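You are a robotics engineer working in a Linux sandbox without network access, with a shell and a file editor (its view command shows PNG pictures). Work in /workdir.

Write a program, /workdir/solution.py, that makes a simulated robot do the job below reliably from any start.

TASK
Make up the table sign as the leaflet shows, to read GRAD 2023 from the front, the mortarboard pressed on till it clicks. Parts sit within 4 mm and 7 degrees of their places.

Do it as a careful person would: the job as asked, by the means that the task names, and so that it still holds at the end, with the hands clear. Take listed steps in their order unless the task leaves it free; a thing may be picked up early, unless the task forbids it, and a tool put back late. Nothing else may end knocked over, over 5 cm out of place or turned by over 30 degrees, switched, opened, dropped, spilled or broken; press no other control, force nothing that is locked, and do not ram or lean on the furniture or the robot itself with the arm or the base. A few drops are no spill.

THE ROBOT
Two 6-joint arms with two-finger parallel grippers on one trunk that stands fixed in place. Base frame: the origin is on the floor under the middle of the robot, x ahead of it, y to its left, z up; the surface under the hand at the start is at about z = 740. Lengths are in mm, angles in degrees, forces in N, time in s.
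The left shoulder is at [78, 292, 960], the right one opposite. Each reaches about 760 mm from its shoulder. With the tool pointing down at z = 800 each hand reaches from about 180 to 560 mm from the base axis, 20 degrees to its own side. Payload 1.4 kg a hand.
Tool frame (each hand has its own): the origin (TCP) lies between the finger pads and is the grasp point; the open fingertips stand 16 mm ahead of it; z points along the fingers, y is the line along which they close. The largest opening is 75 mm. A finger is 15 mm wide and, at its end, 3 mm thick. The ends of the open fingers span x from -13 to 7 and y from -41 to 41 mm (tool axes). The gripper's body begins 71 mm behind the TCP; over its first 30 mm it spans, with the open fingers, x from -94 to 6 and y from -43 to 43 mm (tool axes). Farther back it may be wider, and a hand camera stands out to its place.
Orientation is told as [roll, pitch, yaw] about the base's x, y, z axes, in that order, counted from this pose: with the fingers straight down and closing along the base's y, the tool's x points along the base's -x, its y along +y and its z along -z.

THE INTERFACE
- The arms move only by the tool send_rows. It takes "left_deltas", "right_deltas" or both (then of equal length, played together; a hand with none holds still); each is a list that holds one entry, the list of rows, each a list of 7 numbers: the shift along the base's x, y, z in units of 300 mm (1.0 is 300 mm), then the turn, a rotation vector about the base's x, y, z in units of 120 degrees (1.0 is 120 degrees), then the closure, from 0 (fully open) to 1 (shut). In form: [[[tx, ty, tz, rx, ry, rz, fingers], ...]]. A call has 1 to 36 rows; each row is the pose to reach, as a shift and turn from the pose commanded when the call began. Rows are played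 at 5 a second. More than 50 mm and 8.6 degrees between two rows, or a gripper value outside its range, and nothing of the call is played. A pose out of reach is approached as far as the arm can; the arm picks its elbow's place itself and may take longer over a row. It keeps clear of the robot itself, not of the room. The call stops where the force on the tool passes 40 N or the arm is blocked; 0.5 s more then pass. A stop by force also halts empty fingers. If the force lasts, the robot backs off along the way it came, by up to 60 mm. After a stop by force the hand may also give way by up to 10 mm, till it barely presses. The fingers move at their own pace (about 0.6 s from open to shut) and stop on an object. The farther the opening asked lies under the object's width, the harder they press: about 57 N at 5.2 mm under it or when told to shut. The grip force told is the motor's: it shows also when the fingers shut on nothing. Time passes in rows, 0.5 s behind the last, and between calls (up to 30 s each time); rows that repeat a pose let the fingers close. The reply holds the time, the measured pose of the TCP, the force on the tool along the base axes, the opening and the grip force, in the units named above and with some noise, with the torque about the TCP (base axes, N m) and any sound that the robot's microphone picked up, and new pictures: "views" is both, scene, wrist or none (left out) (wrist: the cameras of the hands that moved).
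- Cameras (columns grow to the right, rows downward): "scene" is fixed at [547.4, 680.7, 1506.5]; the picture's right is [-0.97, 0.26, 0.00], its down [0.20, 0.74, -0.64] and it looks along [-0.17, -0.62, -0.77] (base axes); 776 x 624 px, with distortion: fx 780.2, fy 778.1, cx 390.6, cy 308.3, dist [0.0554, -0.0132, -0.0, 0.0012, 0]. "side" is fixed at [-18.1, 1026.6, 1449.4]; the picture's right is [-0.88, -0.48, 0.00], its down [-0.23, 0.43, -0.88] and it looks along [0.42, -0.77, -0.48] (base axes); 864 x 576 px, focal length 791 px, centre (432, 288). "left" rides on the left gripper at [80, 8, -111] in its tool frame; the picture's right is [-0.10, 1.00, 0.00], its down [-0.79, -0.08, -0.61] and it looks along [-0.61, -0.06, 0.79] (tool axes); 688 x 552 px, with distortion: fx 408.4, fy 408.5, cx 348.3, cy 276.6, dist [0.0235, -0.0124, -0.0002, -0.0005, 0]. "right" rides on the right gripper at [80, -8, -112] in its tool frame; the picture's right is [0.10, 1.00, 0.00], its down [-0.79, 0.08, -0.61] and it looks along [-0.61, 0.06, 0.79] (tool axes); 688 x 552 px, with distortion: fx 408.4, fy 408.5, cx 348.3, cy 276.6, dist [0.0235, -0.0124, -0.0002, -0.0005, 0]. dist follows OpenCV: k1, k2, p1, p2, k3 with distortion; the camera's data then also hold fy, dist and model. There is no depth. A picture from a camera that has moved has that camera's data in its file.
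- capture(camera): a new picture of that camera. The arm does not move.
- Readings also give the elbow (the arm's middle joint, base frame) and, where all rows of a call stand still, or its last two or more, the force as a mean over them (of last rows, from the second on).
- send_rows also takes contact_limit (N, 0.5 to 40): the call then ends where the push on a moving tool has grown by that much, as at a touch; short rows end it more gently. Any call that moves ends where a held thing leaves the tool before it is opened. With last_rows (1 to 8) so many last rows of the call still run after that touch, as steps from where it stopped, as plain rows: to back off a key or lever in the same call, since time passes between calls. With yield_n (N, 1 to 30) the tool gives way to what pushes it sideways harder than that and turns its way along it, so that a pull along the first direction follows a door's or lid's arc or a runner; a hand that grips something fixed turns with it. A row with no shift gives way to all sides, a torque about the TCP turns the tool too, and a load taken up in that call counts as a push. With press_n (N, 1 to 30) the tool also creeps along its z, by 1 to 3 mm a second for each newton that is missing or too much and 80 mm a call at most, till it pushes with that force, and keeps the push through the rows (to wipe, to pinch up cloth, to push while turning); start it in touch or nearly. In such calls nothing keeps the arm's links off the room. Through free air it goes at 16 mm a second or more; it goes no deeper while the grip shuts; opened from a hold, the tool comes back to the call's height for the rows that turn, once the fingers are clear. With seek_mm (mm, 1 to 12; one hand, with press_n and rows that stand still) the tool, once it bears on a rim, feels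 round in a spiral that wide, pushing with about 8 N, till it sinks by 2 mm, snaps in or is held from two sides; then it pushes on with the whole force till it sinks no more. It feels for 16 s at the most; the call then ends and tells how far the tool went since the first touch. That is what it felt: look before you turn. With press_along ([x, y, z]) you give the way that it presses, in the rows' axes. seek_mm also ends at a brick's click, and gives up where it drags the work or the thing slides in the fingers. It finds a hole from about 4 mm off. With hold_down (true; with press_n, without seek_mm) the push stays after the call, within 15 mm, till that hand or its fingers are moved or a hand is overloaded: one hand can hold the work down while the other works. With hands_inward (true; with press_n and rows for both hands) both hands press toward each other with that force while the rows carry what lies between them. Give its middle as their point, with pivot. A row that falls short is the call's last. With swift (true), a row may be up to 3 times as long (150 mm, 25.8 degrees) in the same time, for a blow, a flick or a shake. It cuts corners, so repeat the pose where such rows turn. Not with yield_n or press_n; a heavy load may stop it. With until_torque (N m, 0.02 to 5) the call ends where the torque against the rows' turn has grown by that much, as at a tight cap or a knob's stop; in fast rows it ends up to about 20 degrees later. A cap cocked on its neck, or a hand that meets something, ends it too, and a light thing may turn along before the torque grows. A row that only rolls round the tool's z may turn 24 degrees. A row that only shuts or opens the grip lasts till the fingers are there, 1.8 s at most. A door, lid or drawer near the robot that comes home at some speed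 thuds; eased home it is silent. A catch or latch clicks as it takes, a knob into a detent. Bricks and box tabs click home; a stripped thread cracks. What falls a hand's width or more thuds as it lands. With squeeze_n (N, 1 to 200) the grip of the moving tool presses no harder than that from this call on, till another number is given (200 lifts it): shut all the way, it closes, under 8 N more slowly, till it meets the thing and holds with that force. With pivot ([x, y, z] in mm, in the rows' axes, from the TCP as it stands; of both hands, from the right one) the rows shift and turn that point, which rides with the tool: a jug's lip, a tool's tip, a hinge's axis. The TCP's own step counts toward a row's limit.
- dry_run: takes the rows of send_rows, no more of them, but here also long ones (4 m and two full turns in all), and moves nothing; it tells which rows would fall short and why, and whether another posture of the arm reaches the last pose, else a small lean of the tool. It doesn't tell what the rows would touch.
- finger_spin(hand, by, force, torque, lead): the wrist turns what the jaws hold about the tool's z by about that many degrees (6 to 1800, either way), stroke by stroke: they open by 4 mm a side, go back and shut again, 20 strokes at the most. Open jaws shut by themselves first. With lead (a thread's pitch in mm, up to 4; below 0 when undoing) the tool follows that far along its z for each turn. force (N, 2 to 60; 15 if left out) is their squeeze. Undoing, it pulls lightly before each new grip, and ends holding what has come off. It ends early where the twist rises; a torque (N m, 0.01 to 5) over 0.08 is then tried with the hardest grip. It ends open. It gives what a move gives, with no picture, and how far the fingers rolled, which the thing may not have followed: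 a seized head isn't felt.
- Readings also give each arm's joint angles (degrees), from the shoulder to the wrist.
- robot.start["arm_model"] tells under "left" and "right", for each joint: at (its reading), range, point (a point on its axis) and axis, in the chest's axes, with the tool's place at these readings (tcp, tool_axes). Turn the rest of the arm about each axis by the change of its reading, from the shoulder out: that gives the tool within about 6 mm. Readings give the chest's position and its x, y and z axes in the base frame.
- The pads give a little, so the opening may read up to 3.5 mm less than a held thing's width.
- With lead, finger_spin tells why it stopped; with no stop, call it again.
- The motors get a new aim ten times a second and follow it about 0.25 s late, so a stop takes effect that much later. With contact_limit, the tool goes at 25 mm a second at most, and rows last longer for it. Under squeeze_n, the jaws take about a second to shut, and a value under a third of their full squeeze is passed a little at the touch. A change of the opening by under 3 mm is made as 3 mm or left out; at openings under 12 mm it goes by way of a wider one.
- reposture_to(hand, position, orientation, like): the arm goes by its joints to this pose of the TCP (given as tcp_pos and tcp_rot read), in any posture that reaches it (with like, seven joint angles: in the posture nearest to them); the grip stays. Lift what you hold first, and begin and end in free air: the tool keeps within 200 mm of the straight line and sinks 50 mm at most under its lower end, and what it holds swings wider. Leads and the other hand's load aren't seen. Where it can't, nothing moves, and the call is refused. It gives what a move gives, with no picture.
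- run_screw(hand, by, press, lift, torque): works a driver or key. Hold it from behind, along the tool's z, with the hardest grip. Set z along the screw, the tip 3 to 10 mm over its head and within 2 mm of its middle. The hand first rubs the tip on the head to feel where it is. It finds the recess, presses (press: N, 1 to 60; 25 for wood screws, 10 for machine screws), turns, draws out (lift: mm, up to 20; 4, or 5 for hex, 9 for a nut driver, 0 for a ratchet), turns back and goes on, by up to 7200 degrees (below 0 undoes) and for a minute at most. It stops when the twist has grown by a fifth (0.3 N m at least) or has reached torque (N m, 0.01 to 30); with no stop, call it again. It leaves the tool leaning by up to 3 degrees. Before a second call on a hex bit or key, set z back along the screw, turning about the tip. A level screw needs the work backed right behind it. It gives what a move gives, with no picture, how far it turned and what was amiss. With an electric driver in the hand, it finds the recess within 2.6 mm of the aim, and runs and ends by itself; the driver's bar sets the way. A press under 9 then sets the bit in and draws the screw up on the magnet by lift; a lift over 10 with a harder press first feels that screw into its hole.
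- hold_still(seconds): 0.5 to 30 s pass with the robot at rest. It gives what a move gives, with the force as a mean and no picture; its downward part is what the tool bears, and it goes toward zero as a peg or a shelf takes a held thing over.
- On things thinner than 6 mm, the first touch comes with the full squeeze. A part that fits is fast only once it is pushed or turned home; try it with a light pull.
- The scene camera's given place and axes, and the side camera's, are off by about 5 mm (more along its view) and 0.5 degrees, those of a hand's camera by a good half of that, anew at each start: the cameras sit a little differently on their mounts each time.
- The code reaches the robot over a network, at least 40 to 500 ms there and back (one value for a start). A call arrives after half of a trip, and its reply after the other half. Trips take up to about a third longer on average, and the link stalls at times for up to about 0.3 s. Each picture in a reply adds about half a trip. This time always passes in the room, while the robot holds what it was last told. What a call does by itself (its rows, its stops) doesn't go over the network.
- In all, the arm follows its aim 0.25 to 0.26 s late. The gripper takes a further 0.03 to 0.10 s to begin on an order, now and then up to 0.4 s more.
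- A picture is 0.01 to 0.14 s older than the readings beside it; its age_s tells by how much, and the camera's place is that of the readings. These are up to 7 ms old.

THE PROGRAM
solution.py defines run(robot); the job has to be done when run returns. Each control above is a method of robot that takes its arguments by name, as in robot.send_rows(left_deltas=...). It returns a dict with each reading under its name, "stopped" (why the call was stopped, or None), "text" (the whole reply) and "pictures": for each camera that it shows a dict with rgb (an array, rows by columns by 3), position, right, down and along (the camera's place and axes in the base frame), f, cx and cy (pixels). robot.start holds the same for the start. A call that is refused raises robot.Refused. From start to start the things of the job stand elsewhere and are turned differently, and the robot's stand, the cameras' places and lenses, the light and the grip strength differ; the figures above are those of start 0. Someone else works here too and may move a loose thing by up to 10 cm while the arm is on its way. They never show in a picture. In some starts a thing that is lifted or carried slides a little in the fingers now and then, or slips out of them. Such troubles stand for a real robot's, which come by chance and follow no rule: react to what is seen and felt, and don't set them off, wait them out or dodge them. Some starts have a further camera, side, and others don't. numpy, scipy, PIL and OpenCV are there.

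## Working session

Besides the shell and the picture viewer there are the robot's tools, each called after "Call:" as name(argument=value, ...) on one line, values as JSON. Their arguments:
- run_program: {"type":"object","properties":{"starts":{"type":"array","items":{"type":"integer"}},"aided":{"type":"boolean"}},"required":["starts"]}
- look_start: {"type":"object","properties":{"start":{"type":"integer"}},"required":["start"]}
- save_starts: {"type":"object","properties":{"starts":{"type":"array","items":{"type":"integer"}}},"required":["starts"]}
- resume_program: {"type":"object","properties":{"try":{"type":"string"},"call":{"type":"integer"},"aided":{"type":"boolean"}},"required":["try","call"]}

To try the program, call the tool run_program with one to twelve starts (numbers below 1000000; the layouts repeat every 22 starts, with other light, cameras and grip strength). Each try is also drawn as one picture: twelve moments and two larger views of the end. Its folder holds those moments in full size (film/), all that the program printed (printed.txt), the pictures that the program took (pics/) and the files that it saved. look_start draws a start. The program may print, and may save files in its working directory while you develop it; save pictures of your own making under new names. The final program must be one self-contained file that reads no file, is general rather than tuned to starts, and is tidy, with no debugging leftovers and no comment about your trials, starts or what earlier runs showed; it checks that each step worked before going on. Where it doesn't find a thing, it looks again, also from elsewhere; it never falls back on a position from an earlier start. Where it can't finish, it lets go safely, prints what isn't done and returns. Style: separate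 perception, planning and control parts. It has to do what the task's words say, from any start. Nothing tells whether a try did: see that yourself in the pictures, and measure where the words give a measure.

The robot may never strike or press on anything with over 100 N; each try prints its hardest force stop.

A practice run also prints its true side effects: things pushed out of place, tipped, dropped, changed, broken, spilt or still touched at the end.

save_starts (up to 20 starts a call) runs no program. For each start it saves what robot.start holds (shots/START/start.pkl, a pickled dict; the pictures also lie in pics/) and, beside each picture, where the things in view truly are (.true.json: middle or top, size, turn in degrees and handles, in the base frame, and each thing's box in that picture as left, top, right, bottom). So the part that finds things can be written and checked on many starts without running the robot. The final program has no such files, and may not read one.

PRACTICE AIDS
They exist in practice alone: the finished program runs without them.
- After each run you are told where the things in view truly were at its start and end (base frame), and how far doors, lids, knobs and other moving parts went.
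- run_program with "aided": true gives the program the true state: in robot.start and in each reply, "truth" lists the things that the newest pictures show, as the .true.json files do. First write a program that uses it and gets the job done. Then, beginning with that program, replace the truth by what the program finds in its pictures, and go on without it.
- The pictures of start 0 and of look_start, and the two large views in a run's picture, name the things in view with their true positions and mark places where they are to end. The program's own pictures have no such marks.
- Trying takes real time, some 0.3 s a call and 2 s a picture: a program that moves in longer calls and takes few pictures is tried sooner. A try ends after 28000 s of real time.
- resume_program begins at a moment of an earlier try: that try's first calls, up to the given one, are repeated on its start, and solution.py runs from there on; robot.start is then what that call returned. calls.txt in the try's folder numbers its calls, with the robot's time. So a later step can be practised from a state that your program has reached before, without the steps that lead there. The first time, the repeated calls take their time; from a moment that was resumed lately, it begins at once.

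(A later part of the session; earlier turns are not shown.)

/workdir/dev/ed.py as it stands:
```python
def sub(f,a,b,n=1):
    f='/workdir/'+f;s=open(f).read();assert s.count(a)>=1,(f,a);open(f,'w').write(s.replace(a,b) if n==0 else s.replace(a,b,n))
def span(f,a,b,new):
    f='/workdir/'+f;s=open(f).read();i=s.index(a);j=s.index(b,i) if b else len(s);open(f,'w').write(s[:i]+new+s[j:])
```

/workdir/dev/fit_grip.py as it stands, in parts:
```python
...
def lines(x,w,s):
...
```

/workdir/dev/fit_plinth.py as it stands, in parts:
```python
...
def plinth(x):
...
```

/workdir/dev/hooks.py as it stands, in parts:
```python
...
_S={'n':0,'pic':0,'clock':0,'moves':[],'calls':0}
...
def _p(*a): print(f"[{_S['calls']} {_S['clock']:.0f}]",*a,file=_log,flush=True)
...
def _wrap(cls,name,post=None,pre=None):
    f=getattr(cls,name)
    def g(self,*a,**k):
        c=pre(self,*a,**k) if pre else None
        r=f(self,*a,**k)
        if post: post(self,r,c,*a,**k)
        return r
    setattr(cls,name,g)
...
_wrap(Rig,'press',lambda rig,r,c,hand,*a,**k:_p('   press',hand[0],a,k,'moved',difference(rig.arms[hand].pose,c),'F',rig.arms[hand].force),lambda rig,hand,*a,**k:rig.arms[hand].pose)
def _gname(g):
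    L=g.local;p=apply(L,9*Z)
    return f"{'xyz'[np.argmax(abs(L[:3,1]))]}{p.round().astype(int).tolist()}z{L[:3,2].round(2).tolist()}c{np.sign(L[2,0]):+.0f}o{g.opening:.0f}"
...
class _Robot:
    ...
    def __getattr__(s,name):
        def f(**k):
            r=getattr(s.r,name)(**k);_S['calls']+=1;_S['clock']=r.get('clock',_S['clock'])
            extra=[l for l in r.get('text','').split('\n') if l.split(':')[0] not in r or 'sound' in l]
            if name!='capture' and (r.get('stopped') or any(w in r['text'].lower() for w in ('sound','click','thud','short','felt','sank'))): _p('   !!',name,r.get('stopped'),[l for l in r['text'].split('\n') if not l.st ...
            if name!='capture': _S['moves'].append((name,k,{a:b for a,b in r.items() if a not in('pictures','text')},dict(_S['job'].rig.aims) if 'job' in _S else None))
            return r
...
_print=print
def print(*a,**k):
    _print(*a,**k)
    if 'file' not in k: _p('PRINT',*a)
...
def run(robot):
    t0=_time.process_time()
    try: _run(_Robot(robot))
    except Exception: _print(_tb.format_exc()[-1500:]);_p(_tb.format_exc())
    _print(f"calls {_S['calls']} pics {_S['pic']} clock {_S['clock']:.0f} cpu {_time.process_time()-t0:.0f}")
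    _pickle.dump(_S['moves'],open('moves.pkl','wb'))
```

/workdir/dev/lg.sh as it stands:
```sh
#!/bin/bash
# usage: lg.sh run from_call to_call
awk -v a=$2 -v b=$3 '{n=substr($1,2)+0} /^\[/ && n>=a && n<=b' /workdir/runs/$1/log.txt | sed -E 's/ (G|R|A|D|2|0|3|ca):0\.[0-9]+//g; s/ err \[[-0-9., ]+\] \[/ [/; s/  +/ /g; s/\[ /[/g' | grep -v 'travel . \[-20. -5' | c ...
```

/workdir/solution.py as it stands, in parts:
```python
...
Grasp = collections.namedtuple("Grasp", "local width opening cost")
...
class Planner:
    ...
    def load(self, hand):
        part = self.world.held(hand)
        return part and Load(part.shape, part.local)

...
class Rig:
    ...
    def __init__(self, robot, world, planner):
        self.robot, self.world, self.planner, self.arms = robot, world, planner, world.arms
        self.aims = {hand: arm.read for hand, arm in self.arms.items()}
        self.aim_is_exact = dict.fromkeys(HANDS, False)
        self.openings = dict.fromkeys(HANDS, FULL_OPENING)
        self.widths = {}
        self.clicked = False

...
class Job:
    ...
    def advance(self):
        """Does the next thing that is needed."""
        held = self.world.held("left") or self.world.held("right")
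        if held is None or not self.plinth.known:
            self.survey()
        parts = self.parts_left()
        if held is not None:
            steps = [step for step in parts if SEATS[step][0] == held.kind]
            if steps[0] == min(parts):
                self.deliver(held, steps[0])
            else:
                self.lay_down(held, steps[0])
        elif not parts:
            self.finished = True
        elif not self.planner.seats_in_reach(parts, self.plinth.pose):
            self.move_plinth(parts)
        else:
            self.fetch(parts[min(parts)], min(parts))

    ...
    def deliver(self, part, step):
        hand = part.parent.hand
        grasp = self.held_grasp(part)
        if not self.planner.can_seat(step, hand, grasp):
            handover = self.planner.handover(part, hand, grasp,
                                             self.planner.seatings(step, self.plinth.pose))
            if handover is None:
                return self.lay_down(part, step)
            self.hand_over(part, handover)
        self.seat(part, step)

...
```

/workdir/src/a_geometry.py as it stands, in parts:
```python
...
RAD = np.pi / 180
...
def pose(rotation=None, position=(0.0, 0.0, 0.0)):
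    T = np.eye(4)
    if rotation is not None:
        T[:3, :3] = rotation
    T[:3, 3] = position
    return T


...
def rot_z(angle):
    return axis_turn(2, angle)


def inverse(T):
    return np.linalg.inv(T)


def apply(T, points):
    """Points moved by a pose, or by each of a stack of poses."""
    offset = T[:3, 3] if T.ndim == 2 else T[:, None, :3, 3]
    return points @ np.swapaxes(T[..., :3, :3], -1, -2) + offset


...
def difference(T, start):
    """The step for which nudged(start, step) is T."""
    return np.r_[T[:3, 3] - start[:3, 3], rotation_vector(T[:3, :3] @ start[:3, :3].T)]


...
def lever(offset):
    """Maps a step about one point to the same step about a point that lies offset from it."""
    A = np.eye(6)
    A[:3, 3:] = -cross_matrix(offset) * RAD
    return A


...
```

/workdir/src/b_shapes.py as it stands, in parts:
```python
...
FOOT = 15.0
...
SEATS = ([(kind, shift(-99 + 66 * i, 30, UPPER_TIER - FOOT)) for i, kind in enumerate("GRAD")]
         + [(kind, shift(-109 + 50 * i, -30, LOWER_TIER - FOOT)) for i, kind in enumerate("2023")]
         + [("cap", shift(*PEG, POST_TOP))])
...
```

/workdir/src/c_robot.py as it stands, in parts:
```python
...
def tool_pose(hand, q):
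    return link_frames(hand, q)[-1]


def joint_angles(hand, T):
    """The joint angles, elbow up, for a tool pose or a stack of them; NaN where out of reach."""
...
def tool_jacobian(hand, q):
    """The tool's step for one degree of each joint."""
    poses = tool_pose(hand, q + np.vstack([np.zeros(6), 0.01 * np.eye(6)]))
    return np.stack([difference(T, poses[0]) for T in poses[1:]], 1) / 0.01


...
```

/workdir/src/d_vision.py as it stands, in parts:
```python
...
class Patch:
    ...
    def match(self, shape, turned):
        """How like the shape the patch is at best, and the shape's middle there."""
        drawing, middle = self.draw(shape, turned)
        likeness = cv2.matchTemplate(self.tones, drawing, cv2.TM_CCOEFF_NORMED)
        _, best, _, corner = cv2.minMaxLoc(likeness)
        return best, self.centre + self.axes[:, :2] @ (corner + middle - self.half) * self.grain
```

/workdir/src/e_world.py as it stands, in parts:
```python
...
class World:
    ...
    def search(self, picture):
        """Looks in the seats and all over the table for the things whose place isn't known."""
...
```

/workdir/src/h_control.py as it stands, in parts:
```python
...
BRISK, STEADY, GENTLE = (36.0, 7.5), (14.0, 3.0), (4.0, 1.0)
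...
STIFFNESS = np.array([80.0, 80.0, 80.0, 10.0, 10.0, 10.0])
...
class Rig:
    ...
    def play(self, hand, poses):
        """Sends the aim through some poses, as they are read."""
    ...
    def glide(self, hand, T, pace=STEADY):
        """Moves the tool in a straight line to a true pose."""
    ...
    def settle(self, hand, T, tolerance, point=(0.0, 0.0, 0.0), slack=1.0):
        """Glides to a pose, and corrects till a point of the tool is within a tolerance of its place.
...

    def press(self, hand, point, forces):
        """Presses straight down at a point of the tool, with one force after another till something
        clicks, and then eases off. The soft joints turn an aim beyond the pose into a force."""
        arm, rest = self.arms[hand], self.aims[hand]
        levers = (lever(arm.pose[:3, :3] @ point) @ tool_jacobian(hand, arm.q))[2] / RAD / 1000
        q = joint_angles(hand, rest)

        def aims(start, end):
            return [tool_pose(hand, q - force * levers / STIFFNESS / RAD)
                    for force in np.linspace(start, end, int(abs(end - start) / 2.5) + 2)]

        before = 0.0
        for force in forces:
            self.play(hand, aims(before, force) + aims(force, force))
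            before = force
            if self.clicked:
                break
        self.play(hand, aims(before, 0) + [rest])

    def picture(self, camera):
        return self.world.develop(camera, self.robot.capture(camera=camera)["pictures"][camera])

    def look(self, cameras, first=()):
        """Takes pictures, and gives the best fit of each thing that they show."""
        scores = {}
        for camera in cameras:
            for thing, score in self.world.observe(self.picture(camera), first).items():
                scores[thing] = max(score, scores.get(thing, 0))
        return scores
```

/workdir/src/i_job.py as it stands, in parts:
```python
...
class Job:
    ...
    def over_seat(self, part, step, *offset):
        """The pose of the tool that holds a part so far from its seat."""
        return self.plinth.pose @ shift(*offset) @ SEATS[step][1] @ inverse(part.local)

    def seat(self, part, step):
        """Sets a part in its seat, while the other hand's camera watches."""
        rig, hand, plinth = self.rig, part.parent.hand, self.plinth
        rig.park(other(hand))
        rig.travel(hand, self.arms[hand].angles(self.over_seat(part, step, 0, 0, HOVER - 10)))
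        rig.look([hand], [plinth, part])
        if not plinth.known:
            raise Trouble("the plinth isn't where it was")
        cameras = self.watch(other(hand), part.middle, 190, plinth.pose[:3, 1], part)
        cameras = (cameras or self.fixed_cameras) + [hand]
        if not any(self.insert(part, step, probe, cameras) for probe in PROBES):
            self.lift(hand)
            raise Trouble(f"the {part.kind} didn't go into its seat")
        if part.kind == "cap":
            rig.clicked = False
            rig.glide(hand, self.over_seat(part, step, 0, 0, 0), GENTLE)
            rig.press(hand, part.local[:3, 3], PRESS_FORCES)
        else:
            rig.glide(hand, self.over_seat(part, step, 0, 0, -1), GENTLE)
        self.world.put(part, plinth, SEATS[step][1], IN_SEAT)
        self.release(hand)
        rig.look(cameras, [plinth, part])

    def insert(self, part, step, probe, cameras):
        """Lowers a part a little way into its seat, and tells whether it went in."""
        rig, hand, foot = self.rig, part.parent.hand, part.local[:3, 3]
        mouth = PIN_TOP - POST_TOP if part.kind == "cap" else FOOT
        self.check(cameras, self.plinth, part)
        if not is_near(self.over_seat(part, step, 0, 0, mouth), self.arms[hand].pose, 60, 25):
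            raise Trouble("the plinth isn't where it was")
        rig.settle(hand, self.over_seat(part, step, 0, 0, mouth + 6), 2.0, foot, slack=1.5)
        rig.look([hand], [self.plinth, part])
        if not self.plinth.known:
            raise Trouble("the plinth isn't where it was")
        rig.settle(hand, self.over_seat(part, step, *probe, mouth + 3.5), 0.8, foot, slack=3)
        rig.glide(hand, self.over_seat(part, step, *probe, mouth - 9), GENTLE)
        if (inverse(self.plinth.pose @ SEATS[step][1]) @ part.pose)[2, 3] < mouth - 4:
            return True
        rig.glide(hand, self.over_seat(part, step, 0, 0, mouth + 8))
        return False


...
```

View /workdir/dev/m.png

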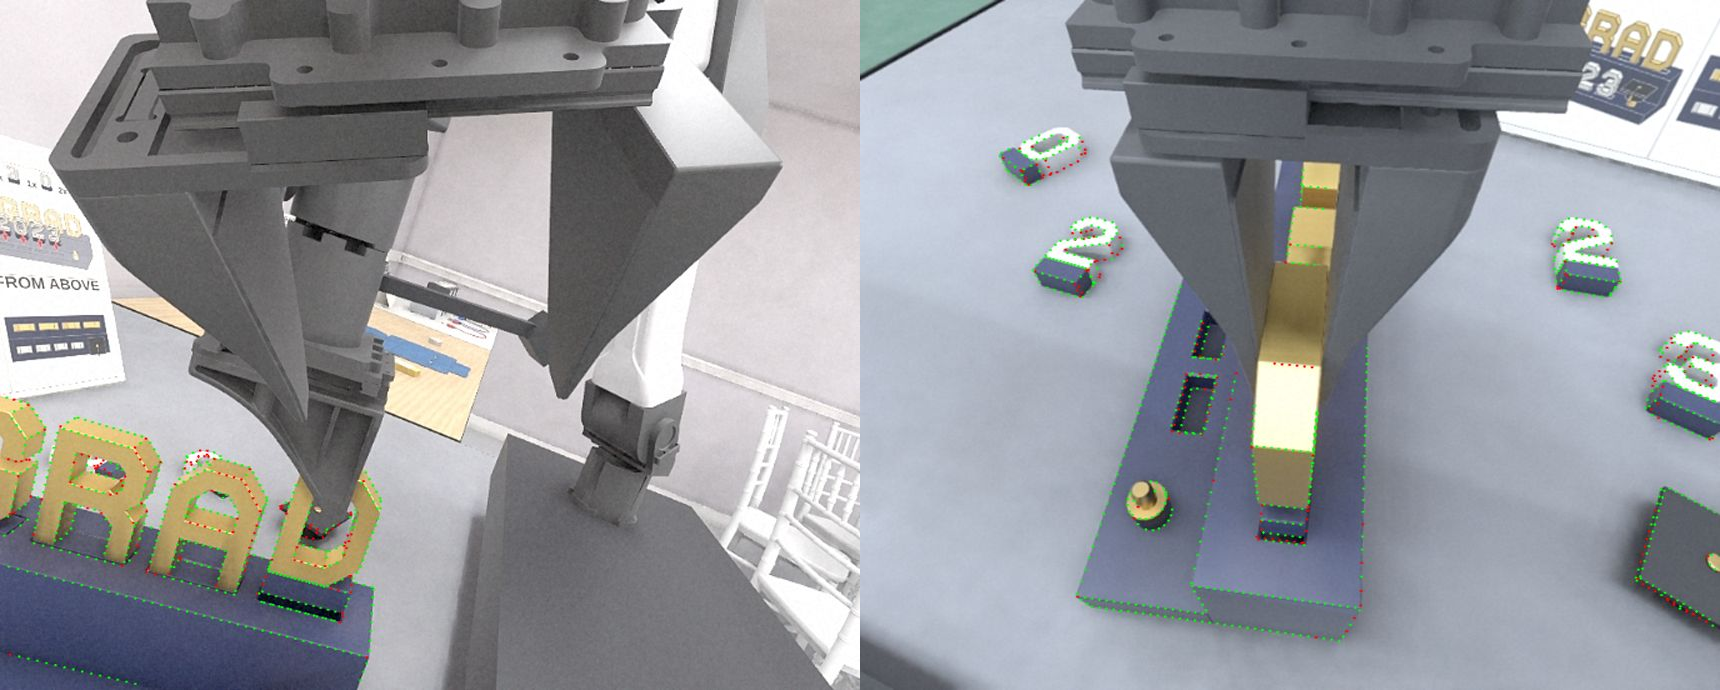

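```bash
cd /workdir; dev/lg.sh 013_start4 53 70 170; echo; dev/lg.sh 013_start4 107 118 170; echo; dev/lg.sh 013_start4 370 470 150 | grep -v 'pic .* left'
```

```text
[53 100] travel r [9. 1. 93. 47. 55. -59.] [438.9 -176.3 1060.9]
[53 100] INSERT G 0 
[54 100] pic 28 right pl*:0.64 G*:0.78 Gseat[1.2 -1.8 42.5 0.1 -0.6 0.1] 0.3s
[55 100] pic 29 left G*:0.68 | MISS Gseat[1.1 -1.8 42.6 0.1 -0.5 0.1] 0.1s
[56 103] glide l 21.7 err [-0.3 0.3 0.7 0.3 0.1 -0.1] F [0.4 0.3 0.6] w 15.4
[57 103] pic 30 left G*:0.62 | MISS Gseat[0.3 -0.6 21.9 -0.3 -0.3 -0.1] 0.1s
[58 105] glide l 3.4 err [-0.7 1. -3. 0.2 0.1 0. ] F [3.2 -2.9 0.7] w 15.4
[59 106] glide l 3.2 err [-1.7 -0.4 -1. -0. 0.3 -0.1] F [0.8 -0.8 -0.5] w 15.4
[60 108] glide l 2.0 err [-0.6 -0.2 0.3 0.1 -0. -0.2] F [-1.2 0.8 -1.9] w 15.4
[61 110] glide l 12.9 err [-0.2 -0.1 6.2 -0.1 -0.3 0.1] F [-1.1 0.4 1.5] w 15.4
[62 111] glide l 10.8 err [-2.4 1.4 -4. 0.7 0.5 -0.1] F [0. 0. -1.8] w 15.4
[62 111] INSERT G 0 
[63 111] pic 31 right pl*:0.63 G*:0.76 Gseat[2.3 -2.9 18.9 -0.7 -0.1 -0.2] 0.3s
[64 111] pic 32 left G*:0.60 | MISS Gseat[2.2 -2.9 19.1 -0.8 0.2 -0. ] 0.1s
[65 114] glide l 3.6 err [-0.3 -2.3 1.4 -0.3 -0.1 -0.2] F [-2.7 1.1 -0.6] w 15.4
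[66 115] glide l 2.8 err [-0.1 -0.1 -0.7 -0.1 -0. -0. ] F [-0.5 -1. 1.1] w 15.4
[67 115] pic 33 left G*:0.64 | MISS Gseat[-0.1 0.3 20.3 0.1 -0.4 -0. ] 0.1s
[68 118] glide l 14.3 err [1.4 0.6 0.1 -0.2 0.1 0.3] F [-0.2 -0.1 0.7] w 15.4
[69 119] glide l 7.2 err [0.6 0.2 1.1 -0.2 -0.2 -0.1] F [1.2 -1.7 2.9] w 15.4

[107 191] travel l [8. 9. 103. 50. 49. 20.] [363.2 134.3 984.6]
[107 191] INSERT R 1 
[108 191] pic 51 left pl*:0.80 R*:0.72 Rseat[-0.5 -0.1 45.8 0. 0.2 -0.1] 0.3s
[109 191] pic 52 right pl*:0.78 R*:0.81 Rseat[-0.4 -0.2 45.8 0.1 0.1 -0.1] 0.2s
[110 193] glide r 24.8 err [0.1 0.7 -1.6 0. 0.1 -0. ] F [0.2 0.4 0.9] w 15.1
[111 193] pic 53 right pl*:0.82 R*:0.83 Rseat[0.1 -0.8 19.3 0.1 -0.1 -0.1] 0.2s
[112 195] glide r 1.2 err [-1.3 -0.1 -1.8 -0.1 0.2 0.2] F [-0.4 -0.1 -1.5] w 15.1
[113 197] glide r 2.2 err [-1.2 0. -1.6 -0. 0.2 0.1] F [-0.4 0.1 -1.9] w 15.1
[114 198] glide r 2.0 err [1.4 0.2 2.8 -0. -0.3 -0.1] F [-1.4 -0.3 -0.6] w 15.1
[115 200] glide r 3.1 err [-0.7 -0.9 -1.8 -0.1 0.2 -0. ] F [0.7 1.2 -0.3] w 15.1
[116 201] glide r 2.1 err [-0.2 -0.3 1.3 -0. 0.1 0. ] F [-1.3 -0.7 -2. ] w 15.1
[117 203] glide r 13.8 err [-0.4 -0.9 -0.3 -0.2 0.2 -0.3] F [-2.1 -1.7 0.8] w 15.1
[118 205] glide r 6.8 err [-0.1 -0.4 1.1 -0.1 0.2 0. ] F [2.7 2.9 3.5] w 15.1

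[370 614] travel l [2. 15. 97. 51. 54. -35.] [421.2 208.4 957.1]
[370 614] INSERT 0 5 
[372 614] pic 159 right pl*:0.87 0*:0.85 0seat[2.2 -1.2 45.6 0.5 -0.5 -0.4] 0.3s
[373 617] glide r 24.7 err [0.4 0.5 0.9 -0.1 -0.1 -0.1] F [-0.9 1.3 1.2] w 15.3
[374 617] pic 160 right pl*:0.88 0*:0.87 0seat[-0.6 -0.4 21.6 0.1 0.2 -0.4] 0.3s
[375 619] glide r 3.1 err [-0.5 -0.7 -1. 0. 0.1 -0.1] F [-2.2 -1.5 0.7] w 15.3
[376 620] glide r 1.3 err [0.2 -0.9 0.2 -0.2 0.1 0.3] F [-0.6 -0.5 1.2] w 15.3
[377 622] glide r 0.9 err [0.3 -0.4 -0. -0. 0.1 -0.2] F [1.7 0.7 -0.7] w 15.3
[378 624] glide r 12.5 err [1.5 0.5 8.1 0.2 -0.4 0. ] F [-0.4 -0.4 3.7] w 15.3
[379 625] glide r 9.0 err [-0.9 -1.1 -2.3 -0.3 0.3 0. ] F [-0.3 -0.6 -1.8] w 15.3
[379 625] INSERT 0 5 
[381 625] pic 162 right pl*:0.87 0*:0.89 0seat[1.4 1. 20. 0.3 -0.5 -0.1] 0.2s
[382 625] pic 163 right pl*:0.90 0*:0.88 0seat[1.4 1. 20. 0.3 -0.5 -0.2] 0.2s
[383 628] glide r 1.9 err [-0. 0.7 1.8 -0. 0.1 0.1] F [3.5 3.2 -0.6] w 15.3
[384 630] glide r 1.9 err [0.2 -0.2 -0.4 -0.1 -0.2 0.1] F [2.6 2. -1. ] w 15.3
[385 632] glide r 12.2 err [1. 0.6 7.4 0.3 -0.6 -0.1] F [-0.8 0.4 4.3] w 15.3
[386 633] glide r 9.6 err [-1.6 -1.5 -1.3 -0.5 0.4 0. ] F [-0.9 -1.2 -1. ] w 15.3
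[386 633] INSERT 0 5 
[388 633] pic 165 right pl*:0.85 0*:0.86 0seat[2.6 0.7 21.6 0.4 -0.5 0.1] 0.3s
[389 636] glide r 2.2 err [-1. 0.9 0.5 -0. 0.2 0.1] F [1.8 2.7 -1. ] w 15.3
[390 636] pic 166 right pl*:0.84 0*:0.77 0seat[1.3 -0.7 21.4 -0.1 -0.1 0. ] 0.2s
[391 638] glide r 3.7 err [0.3 0.5 0.1 0.1 -0.3 0. ] F [-1.5 -0.9 0.5] w 15.3
[392 640] glide r 12.6 err [0.2 0.5 6.4 -0. 0.1 0. ] F [-0.4 0.6 3.5] w 15.3
[393 642] glide r 10.6 err [-0.1 -1.9 -1.7 -0.4 0.4 -0.2] F [1.3 -0.5 -1.9] w 15.3
[393 642] INSERT 0 5 
[395 642] pic 168 right pl*:0.87 0*:0.91 0seat[0.9 1.8 21. 0.2 -0.6 -0.2] 0.3s
[396 644] glide r 1.7 err [0.3 -0.7 1.2 0. 0.1 0.1] F [0.8 0.9 -0.9] w 15.3
[397 644] pic 169 right pl*:0.88 0*:0.86 0seat[-0. 1. 22.7 -0.1 0.1 0. ] 0.3s
[398 646] glide r 4.8 err [0.8 0.8 2.2 0.2 -0.4 0.1] F [-1.9 -2.7 0.8] w 15.3
[399 648] glide r 2.5 err [-0.5 0.3 0.4 0.1 0. -0.1] F [-2.6 -2.8 -0.4] w 15.3
[400 650] glide r 12.9 err [-0.6 0.5 8.2 0.1 0.1 0.1] F [-0.3 -0.9 5.8] w 15.3
[401 651] glide r 9.0 err [-3. -2.3 -5.8 -0.8 0.8 0.1] F [0.3 -0.3 -1.6] w 15.3
[401 651] INSERT 0 5 
[403 651] pic 171 right pl*:0.85 0*:0.89 0seat[4.3 1.9 16.8 0.6 -1.2 0.1] 0.2s
[404 654] glide r 5.4 err [1. 0.5 4.6 0.1 -0.2 0. ] F [0.9 2.9 0.3] w 15.3
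[405 655] glide r 4.7 err [0.4 0.2 0.4 0.2 -0.1 -0.1] F [0.1 -0.3 0.6] w 15.3
[406 655] pic 172 right pl*:0.84 0*:0.85 0seat[-0.6 0.6 22. -0.1 0.4 -0.1] 0.3s
[407 657] glide r 4.0 err [0.5 -0.9 0.3 0.1 -0.1 -0.1] F [0.3 0.8 1.3] w 15.3
[408 659] glide r 1.1 err [0.4 -0.8 0.2 0.1 0. -0.2] F [-1.2 -2.3 -0.2] w 15.3
[409 661] glide r 12.8 err [1.2 -0. 6.4 -0. -0. -0.1] F [0.4 -0.1 3.7] w 15.3
[410 662] glide r 10.6 err [-0.8 -0.5 -1.8 -0.4 0.4 -0. ] F [1. -0.4 -2.6] w 15.3
[410 662] INSERT 0 5 
[412 662] pic 174 right pl*:0.84 0*:0.81 0seat[1. 0.4 20.6 0.2 -0.7 -0. ] 0.3s
[413 662] pic 175 right pl*:0.88 0*:0.82 0seat[1.1 0.3 20.7 0.2 -0.6 -0.1] 0.2s
[414 665] glide r 2.9 err [0.5 1.4 2.7 0.1 -0. 0.1] F [2.6 2.2 -0.7] w 15.3
[415 667] glide r 3.1 err [0.9 1.1 2.6 0.1 -0. 0.1] F [1.9 1.7 -0.8] w 15.3
[416 668] glide r 3.0 err [0.8 0.9 2. 0.1 -0. -0.1] F [2.7 3.6 -0.5] w 15.3
[417 670] glide r 2.3 err [0.6 -0.8 1. -0. -0.4 -0. ] F [0.4 1. -1. ] w 15.3
[418 671] glide r 1.4 err [0.4 -0.2 2. -0. -0.2 0. ] F [-1.9 -1.6 -0.3] w 15.3
[419 673] glide r 14.5 err [0.7 0.1 8.5 0.1 -0.2 -0. ] F [-0.1 0.3 5.6] w 15.3
[420 675] glide r 8.8 err [-0.7 -1.8 -3.3 -0.4 0.5 -0.2] F [0.5 -0.3 -1.6] w 15.3
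[421 677] glide r 55.0 err [-0.2 0.4 3.1 0.2 -0.3 0.1] F [-0.3 0.2 -1.1] w 15.3
[421 677] PRINT Trouble: the 0 didn't go into its seat
[421 677] SEAT 0 5
[423 682] travel r [45. 45. 71. 44. 98. 29.] [411. 42.8 849.9]
[424 682] pic 176 right pl*:0.88 0*:0.85 0seat[0.7 1.2 46.3 0.3 -0.2 -0.1] 0.3s
[425 686] travel l [-13. 20. 113. 51. 42. 19.] [347.2 228.1 908.4]
[425 686] INSERT 0 5 
[427 686] pic 178 right pl*:0.86 0*:0.84 0seat[0.2 1.3 45.5 0.4 -0.3 0. ] 0.3s
[428 688] glide r 24.5 err [0.4 -0.7 -0.9 -0.1 -0. 0. ] F [-0.3 0. 1.1] w 15.3
[429 688] pic 179 right pl*:0.88 0*:0.84 0seat[0.2 0.7 19.8 0.1 0.1 -0. ] 0.2s
[430 690] glide r 1.5 err [2.3 2.2 0.5 0.3 -0.3 -0. ] F [-1.4 -3.1 -0.4] w 15.3
[431 692] glide r 3.2 err [-0.4 -0.7 -1. -0.3 0.2 -0. ] F [2.3 2.6 -0.3] w 15.3
[432 693] glide r 1.3 err [-1.3 -0.8 -1.5 0. 0.2 0.1] F [2.8 3. -1.2] w 15.3
[433 695] glide r 2.1 err [-1.9 -1.9 -1.1 -0.4 0.2 -0. ] F [-2.7 -2.6 0.3] w 15.3
[434 696] glide r 2.9 err [2.7 3.6 3.1 0.5 -0.5 0.1] F [-2.9 -2.6 0.1] w 15.3
[435 698] glide r 5.5 err [1.7 2.5 3. 0.2 -0.2 0. ] F [1.6 2.5 -0.3] w 15.3
[436 700] glide r 15.8 err [1.3 2.1 8.7 0.5 -0.5 0. ] F [1.1 2.6 5.9] w 15.3
[437 701] glide r 8.6 err [-1.3 -1.2 -1.3 -0.6 0.5 0. ] F [0.2 0.7 -1.2] w 15.3
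[437 701] INSERT 0 5 
[439 701] pic 181 right pl*:0.90 0*:0.87 0seat[1.7 1.5 21.2 0.3 -0.8 0. ] 0.3s
[440 704] glide r 1.5 err [1.9 -0. 2.1 0.1 -0.4 -0.1] F [2.3 1.9 -0.3] w 15.3
[441 705] glide r 2.8 err [-1.3 -2.8 -0.4 -0.5 0.4 -0.2] F [0.8 -0.3 0. ] w 15.3
[442 707] glide r 3.1 err [0.2 0.2 0.4 0.1 0. 0. ] F [-1.9 -2.4 0.1] w 15.3
[443 707] pic 182 right pl*:0.84 0*:0.83 0seat[0.4 -0.3 21.7 -0.1 0.1 -0.1] 0.2s
[444 709] glide r 3.2 err [-0.2 0.3 0.4 0.1 -0.1 0.2] F [-0.2 -0.8 1.3] w 15.3
[445 711] glide r 12.9 err [-0.2 -0.5 6.7 -0.1 -0.2 0. ] F [-1.1 0.4 3.9] w 15.3
[446 712] glide r 10.3 err [-1.1 -0.8 -1.9 -0.3 0.2 0.1] F [2.6 2.7 -0.6] w 15.3
[446 712] INSERT 0 5 
[448 712] pic 184 right pl*:0.88 0*:0.87 0seat[1. 0.8 20.5 0.3 -0.4 0.2] 0.2s
[449 712] pic 185 right pl*:0.89 0*:0.85 0seat[1.1 0.8 20.6 0.4 -0.4 0.2] 0.2s
[450 715] glide r 2.3 err [-0.6 0.7 0.1 -0.2 0.1 0.1] F [2.3 2.2 -1. ] w 15.3
[451 718] glide r 12.7 err [0.4 1.5 7.3 0.2 -0.2 0. ] F [-0.5 0.8 3.7] w 15.3
[452 719] glide r 9.7 err [0. -0. -1.6 -0.1 0.3 -0. ] F [0. -0.3 -1.1] w 15.3
[452 719] INSERT 0 5 
[454 719] pic 187 right pl*:0.87 0*:0.83 0seat[0.2 0. 21.5 0. -0.2 0. ] 0.2s
[455 719] pic 188 right pl*:0.87 0*:0.83 0seat[0.3 0. 21.5 0. -0.3 -0. ] 0.3s
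[456 722] glide r 3.3 err [2.3 -0.1 1.6 0.2 -0.4 -0.1] F [0.7 -0.1 0.9] w 15.3
[457 724] glide r 2.8 err [-0.4 -1.9 -1.1 -0.3 0.3 -0. ] F [-1. -1.5 0.4] w 15.3
[458 725] glide r 2.2 err [-0.8 -0.1 -1.2 -0.1 0.1 -0. ] F [2. 2. -0.2] w 15.3
[459 727] glide r 11.3 err [0.2 -1.5 6.6 -0.5 -0.3 0.2] F [-0.1 -1. 3.7] w 15.3
[460 728] glide r 10.4 err [-1.2 -0.5 -2.4 -0.8 0.3 0.1] F [0.4 0.6 -1.9] w 15.3
[460 728] INSERT 0 5 
[462 728] pic 190 right pl*:0.85 0*:0.84 0seat[1.3 0.7 19.9 0.8 -0.5 0.2] 0.2s
[463 728] pic 191 right pl*:0.86 0*:0.84 0seat[1.4 0.7 20. 0.8 -0.5 0.2] 0.3s
[464 732] glide r 1.6 err [0.9 2.1 4.7 0.4 -0.2 0.3] F [1.8 2.3 -0.5] w 15.3
[465 733] glide r 5.2 err [0. 0.2 -0.3 0.3 -0. 0.1] F [0.3 0.9 0.3] w 15.3
[466 735] glide r 12.2 err [1.2 -0.3 1.1 0. -0.3 -0.2] F [-0.8 0.4 1.3] w 15.3
[467 737] glide r 8.2 err [-0.5 -0.1 1.9 -0. -0. 0.1] F [-0.7 -1.2 1. ] w 15.3
[469 741] glide r 55.0 err [-0.5 -0.4 -1.5 -0.1 0.3 0.2] F [1. 0.1 -0.8] w 30.3
```

```bash
cd /workdir; sed -n '1,3p;204,210p' runs/013_start4/calls.txt; cat >> dev/hooks.py <<'E'
def _owners(job):
    w=job.world;return list(w.arms.values())+w.things+[w.leaflet]+list(w.cameras.values())
def _snap(job,name):
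    o=_owners(job);r=job.rig
    st=[{k:(o.index(v) if k=='parent' and v is not None else v) for k,v in x.__dict__.items() if k!='shape'} for x in o]
    _pickle.dump((st,job.world.filter.covariance,{k:getattr(r,k) for k in('aims','aim_is_exact','openings','widths','clicked')},job.grasp and tuple(job.grasp),list(job.world.cameras),_S['pic']),open(f"s{_S['calls']:04d}.pkl",'wb'))
for _n in ('advance','hand_over','seat','insert','pick','lay_down'): _wrap(Job,_n,None,lambda job,*a,_n=_n,**k:_snap(job,_n))
if globals().get('SNAP'):
    import base64 as _b64,zlib as _z
    _init=Job.__init__
    def _restore(job,robot):
        st,cov,rig,grasp,cams,npic=_pickle.loads(_z.decompress(_b64.b64decode(SNAP)))
        robot.start=dict(robot.start,pictures={c:robot.r.capture(camera=c)['pictures'][c] for c in cams})
        _init(job,robot);o=_owners(job)
        for x,d in zip(o,st): x.__dict__.update({k:(o[v] if k=='parent' and v is not None else v) for k,v in d.items()})
        job.world.filter.covariance=cov;job.rig.__dict__.update(rig);job.grasp=grasp and Grasp(*grasp);_S.update(pic=npic,calls=SNAP_CALL+len(cams),job=job)
        job.start=dict(robot.start);job.world.find_leaflet=lambda *a:None
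    Job.__init__=_restore
if globals().get('EXPERIMENT'): exec(EXPERIMENT)
E
cat > dev/build.py <<'E'
"""build.py [d|x] [snap=RUN:CALL] [exp=FILE] [code lines...]"""
import glob,sys,base64,zlib
s=''.join(open(f).read() for f in sorted(glob.glob('/workdir/src/*.py')))
if len(sys.argv)>1:
    s+=f"\nDRAW={'d' in sys.argv[1]}\nJOBSTEPS='survey close_on move_plinth relocate lay_down hand_over seat insert give_up'.split()\n"
    for a in sys.argv[2:]:
        if a.startswith('snap='):
            r,c=a[5:].split(':');s+=f"SNAP={base64.b64encode(zlib.compress(open(f'/workdir/runs/{r}/s{int(c):04d}.pkl','rb').read()))!r}\nSNAP_CALL={c}\n"
        elif a.startswith('exp='): s+=f"EXPERIMENT={open(a[4:]).read()!r}\n"
        else: s+=a+'\n'
    s+=open('/workdir/dev/hooks.py').read()
open('/workdir/solution.py','w').write(s);compile(s,'s','exec')
E
python3 - <<'E'
import pickle
m=pickle.load(open('/workdir/runs/013_start4/moves.pkl','rb'))
for n,k,r,a in m:
    if r.get('heard'): print(n,r['clock'],r['heard'])
print(m[5][2].keys())
E
```

```text
1 7.3 s reposture_to
2 10.2 s send_rows
3 11.0 s reposture_to
204 362.6 s send_rows
205 362.7 s capture
206 367.0 s send_rows
207 367.1 s capture
208 367.6 s capture
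209 369.7 s send_rows
210 369.8 s capture
send_rows 984.2 snap
dict_keys(['stopped', 'clock', 'left_tcp_pos', 'left_tcp_rot', 'left_force', 'left_mean force', 'left_wrist_torque', 'left_width', 'left_gripper_force', 'left_joint angles', 'left_elbow', 'right_tcp_pos', 'right_tcp_rot', 'right_force', 'right_mean force', 'right_wrist_torque', 'right_width', 'right_gripper_force', 'right_joint angles', 'right_elbow', "left joints allow a turn about the tool's z of", 'chest position', 'chest axes'])
```

```bash
cd /workdir; cat > dev/x_ins.py <<'E'
def _push(rig,hand,point,forces,rest):
    arm=rig.arms[hand]
    J=(lever(arm.pose[:3,:3]@point)@tool_jacobian(hand,arm.q))[:3]/RAD/1000
    q=joint_angles(hand,rest)
    rig.play(hand,[tool_pose(hand,q+np.asarray(f,float)@J/STIFFNESS/RAD) for f in forces])
def _ins(job,part,step,probe,cameras):
    rig,hand,foot=job.rig,part.parent.hand,part.local[:3,3];arm=job.arms[hand]
    if step<FIRST: return _old(job,part,step,probe,cameras)
    def off(): return difference(inverse(job.plinth.pose)@part.pose,SEATS[step][1])
    R=job.plinth.pose[:3,:3]
    for i,(dx,dy) in enumerate([(0,0),(1,0),(0,0.8),(-1,0),(0,-0.8),(0,0),(1.8,0),(0,1.2),(-1.8,0),(0,-1.2),(0.6,0.6),(-0.6,-0.6),(0,0),(0,0)]):
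        rig.look(cameras,[job.plinth,part])
        rig.settle(hand,job.over_seat(part,step,dx,dy,FOOT+3.5),0.8,foot,slack=3)
        rig.look(cameras[-1:],[job.plinth,part]);a=off()
        rig.glide(hand,job.over_seat(part,step,dx,dy,FOOT-6),GENTLE);b=off();F=arm.force
        msg=f"{i} {dx,dy} pre{a[:3]} down{b} F{F[2]:.1f}"
        if b[2]>FOOT-4.5:
            rest=rig.aims[hand]
            if i%2:
                _push(rig,hand,foot,[(0,0,-f) for f in (2,4,6,8,10,10,10,7,3,0,0,0)],rest);msg+=f" press{off()[:3]}"
            for r in (0.7,1.5):
                if off()[2]>FOOT-4.5:
                    _push(rig,hand,foot,[R@(r*np.cos(t),r*np.sin(t),-1) for t in np.arange(16)*np.pi/4]+[(0,0,0)]*3,rest);msg+=f" dither{r}{off()[:3]}"
        _print(msg,flush=True);_p(msg)
        rig.glide(hand,job.over_seat(part,step,0,0,FOOT+8))
    raise ValueError('done')
_old=Job.insert;Job.insert=_ins
_j=_ins
def _ins2(job,*a): _snap(job,'');return _j(job,*a)
Job.insert=_ins2
E
python3 dev/build.py d exp=dev/x_ins.py FIRST=1
```

```text
(no output)
```

Call:
run_program(starts=[4])

```text
start 4: the program ran to its end; ended at 404 s after 271 calls; force stops 0; side effects: sg r is still touched; picture: runs/014_start4/film.png
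truly, at the start (base frame, mm): sign plinth middle [372.0, -19.0, 779.0], turned -152.0 degrees; g-shaped letter middle [577.0, -365.0, 748.0], turned -94.0 degrees; r-shaped letter middle [626.0, 142.0, 748.0], turned -81.0 degrees; a-shaped letter middle [568.0, -265.0, 748.0], turned -89.0 degrees; d-shaped letter middle [621.0, 262.0, 748.0], turned -105.0 degrees; two-shaped numeral middle [546.0, -187.0, 748.0], turned -83.0 degrees; zero-shaped numeral middle [512.0, 269.0, 748.0], turned -111.0 degrees; two-shaped numeral middle [413.0, 164.0, 748.0], turned -89.0 degrees; three-shaped numeral middle [452.0, -252.0, 748.0], turned -102.0 degrees; mortarboard middle [329.0, -245.0, 751.0], turned -15.0 degrees
truly, at the end (base frame, mm): sign plinth middle [368.0, 2.0, 779.0], turned -166.0 degrees; g-shaped letter middle [471.0, -3.0, 846.0], turned -166.0 degrees; r-shaped letter middle [407.0, -19.0, 868.0], turned -165.0 degrees; a-shaped letter middle [568.0, -265.0, 748.0], turned -89.0 degrees; d-shaped letter middle [621.0, 262.0, 748.0], turned -105.0 degrees; two-shaped numeral middle [546.0, -187.0, 748.0], turned -83.0 degrees; zero-shaped numeral middle [512.0, 269.0, 748.0], turned -111.0 degrees; two-shaped numeral middle [413.0, 164.0, 748.0], turned -89.0 degrees; three-shaped numeral middle [452.0, -252.0, 748.0], turned -102.0 degrees; mortarboard middle [329.0, -245.0, 751.0], turned -15.0 degrees; leaflet middle [793.0, -180.0, 873.0], turned -98.0 degrees
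0.1 19. ] down[ 0.5  0.3  9.6  0.1  0.1 -0.1] F0.9
2 (0, 0.8) pre[-0.7  0.4 20.2] down[ 0.4  0.8  8.5 -0.1  0.1 -0.2] F1.0
3 (-1, 0) pre[-0.5  0.7 19.6] down[ 0.2  0.4  8.9  0.2 -0.2  0.1] F0.7
4 (0, -0.8) pre[ 0.3 -0.9 20.3] down[ 0.3  0.2 11.7  0.1  0.2  0. ] F0.5 dither0.7[0.3 0.9 3.4]
5 (0, 0) pre[-1.7  0.1 20.5] down[ 0.7  0.3  9.6 -0.1  0.  -0. ] F0.1
6 (1.8, 0) pre[ 2.4  0.2 19.4] down[ 2.8 -0.7 14.9 -0.1  0.1  0. ] F3.2 dither0.7[ 1.2 -0.5 13.6] dither1.5[-4.8 -1.7 14.1]
7 (0, 1.2) pre[ 0.3  0.7 18.5] down[ 0.2  0.9  9.9 -0.  -0.1 -0.2] F0.6
8 (-1.8, 0) pre[-2.2  0.5 18.5] down[ 0.2  0.3 12.  -0.1 -0.3 -0. ] F0.9 dither0.7[0.8 0.7 3.5]
9 (0, -1.2) pre[-0.2 -0.2 17.4] down[ 0.8 -0.1  9.2  0.3 -0.  -0. ] F0.8
10 (0.6, 0.6) pre[ 1.5  0.4 18.2] down[1.  0.4 8.2 0.  0.2 0.1] F0.8
11 (-0.6, -0.6) pre[ 0.  -0.3 19.5] down[ 0.2  0.5 11.7  0.2 -0.2 -0.1] F1.1 press[0.6 1.  2.4]
12 (0, 0) pre[ 0.4 -0.7 18.9] down[0.5 0.  9.5 0.1 0.  0.1] F0.6
13 (0, 0) pre[-0.4 -0.1 17.9] down[ 0.5  1.2  8.7 -0.  -0.1 -0.4] F1.0
Traceback (most recent call last):
  File "solution.py", line 2518, in run
    try: _run(_Robot(robot))
         ~~~~^^^^^^^^^^^^^^^
  File "solution.py", line 2432, in run
    Job(robot).run()
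    ~~~~~~~~~~~~~~^^
  File "solution.py", line 2462, in g
    r=f(self,*a,**k)
  File "solution.py", line 2162, in run
    self.attempt(self.advance)
    ~~~~~~~~~~~~^^^^^^^^^^^^^^
  File "solution.py", line 2172, in attempt
    action(*arguments)
    ~~~~~~^^^^^^^^^^^^
  File "solution.py", line 2462, in g
    r=f(self,*a,**k)
  File "solution.py", line 2215, in advance
    self.fetch(parts[min(parts)], min(parts))
    ~~~~~~~~~~^^^^^^^^^^^^^^^^^^^^^^^^^^^^^^^
  File "solution.py", line 2225, in fetch
    self.deliver(part, step)
    ~~~~~~~~~~~~^^^^^^^^^^^^
  File "solution.py", line 2359, in deliver
    self.seat(part, step)
    ~~~~~~~~~^^^^^^^^^^^^
  File "solution.py", line 2462, in g
    r=f(self,*a,**k)
  File "solution.py", line 2462, in g
    r=f(self,*a,**k)
  File "solution.py", line 2399, in seat
    if not any(self.insert(part, step, probe, cameras) for probe in PROBES):
           ~~~^^^^^^^^^^^^^^^^^^^^^^^^^^^^^^^^^^^^^^^^^^^^^^^^^^^^^^^^^^^^^
  File "solution.py", line 2399, in <genexpr>
    if not any(self.insert(part, step, probe, cameras) for probe in PROBES):
               ~~~~~~~~~~~^^^^^^^^^^^^^^^^^^^^^^^^^^^^
  File "<string>", line 29, in _ins2
  File "<string>", line 26, in _ins
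ValueError: done

calls 271 pics 110 clock 404 cpu 44
```

```bash
cd /workdir; cat > /tmp/e.py <<'E'
exec(open('/workdir/dev/ed.py').read())
span('src/h_control.py',"    def press(self, hand, point, forces):","    def picture(self",'''    def _aim_for_force(self, hand, point):
        """The soft joints turn an aim beyond the pose into a force at a point of the tool: this
        gives the function from that force to the aim."""
        arm = self.arms[hand]
        levers = (lever(arm.pose[:3, :3] @ point) @ tool_jacobian(hand, arm.q))[:3] / RAD / 1000
        q = joint_angles(hand, self.aims[hand])
        return lambda force: tool_pose(hand, q + force @ levers / STIFFNESS / RAD)

    def wiggle(self, hand, point, down=7.0, sideways=0.7):
        """Pushes down lightly at a point of the tool while urging it round in circles."""
        aim = self._aim_for_force(hand, point)
        shares = np.clip(np.minimum(np.arange(24) / 6, np.arange(21, -3, -1) / 3), 0, 1)
        self.play(hand, [aim(apply(rot_z(45 * i), share * np.array([sideways, 0, -down])))
                         for i, share in enumerate(shares)])

    def press(self, hand, point, forces):
        """Presses straight down with one force after another till something clicks, and eases off."""
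        aim = self._aim_for_force(hand, point)

        def ramp(start, end):
            return [aim(-force * Z) for force in np.linspace(start, end, int(abs(end - start) / 2.5) + 2)]

        before = 0.0
        for force in forces:
            self.play(hand, ramp(before, force) + ramp(force, force))
            before = force
            if self.clicked:
                break
        self.play(hand, ramp(before, 0) + ramp(0, 0))

''')
sub('src/i_job.py','''        if (inverse(self.plinth.pose @ SEATS[step][1]) @ part.pose)[2, 3] < mouth - 4:
            return True
''','''        if self.height_over_seat(part, step) > mouth - 5:
            rig.wiggle(hand, foot)
        if self.height_over_seat(part, step) < mouth - 5:
            return True
''')
sub('src/i_job.py','''    def seat(self, part, step):''','''    def height_over_seat(self, part, step):
        return (inverse(self.plinth.pose @ SEATS[step][1]) @ part.pose)[2, 3]

    def seat(self, part, step):''')
sub('dev/hooks.py',"def _gname(g):","""_wrap(Rig,'wiggle',lambda rig,r,c,hand,*a,**k:_p('   wiggle',hand[0],'moved',difference(rig.arms[hand].pose,c),'F',rig.arms[hand].force),lambda rig,hand,*a,**k:rig.arms[hand].pose)
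def _gname(g):""")
sub('dev/hooks.py',"_print(_tb.format_exc()[-1500:])","_print(_tb.format_exc()[-600:])")
E
python3 /tmp/e.py; python3 dev/build.py d
cat > dev/sm.py <<'E'
import sys,re,glob
for r in sys.argv[1:]:
  for d in sorted(glob.glob(f'/workdir/runs/{r}*')):
    out=[]
    for l in open(d+'/log.txt'):
        m=re.match(r'\[(\d+) \d+\]\s+(\S+)\s*(.*)',l)
        if not m: continue
        c,k,rest=m.groups()
        if k=='SEAT': out.append(f" {rest.split()[0]}@{c}")
        elif k=='INSERT': out.append('.')
        elif k=='wiggle': out.append('w')
        elif k in('RELOCATE','LAY_DOWN'): out.append(f" {k[:3].lower()}({rest.split()[0]})")
        elif k=='SLIDE': out.append(' slide')
        elif k=='PRINT': out.append(f" <{c}:{rest.replace('Trouble: ','')}>")
        elif k=='pic' and 'LOST' in rest: out.append(f" lost{c}{re.search(r'LOST., (.*?])',rest).group(1)}")
        elif k=='!!': out.append(f' !!{c}')
    print(d.split('/')[-1],''.join(out))
E
python3 dev/sm.py 013
```

```text
013_start4  slide G@49.. R@103. A@152. D@202...... <257:the D didn't go into its seat> D@257... 2@316. 0@366...... <421:the 0 didn't go into its seat> 0@421..... 2@500. lost523['G'] 3@544. rel(cap) lost569['A'] lay(cap) cap@597. <620:The sign is made up.>
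```

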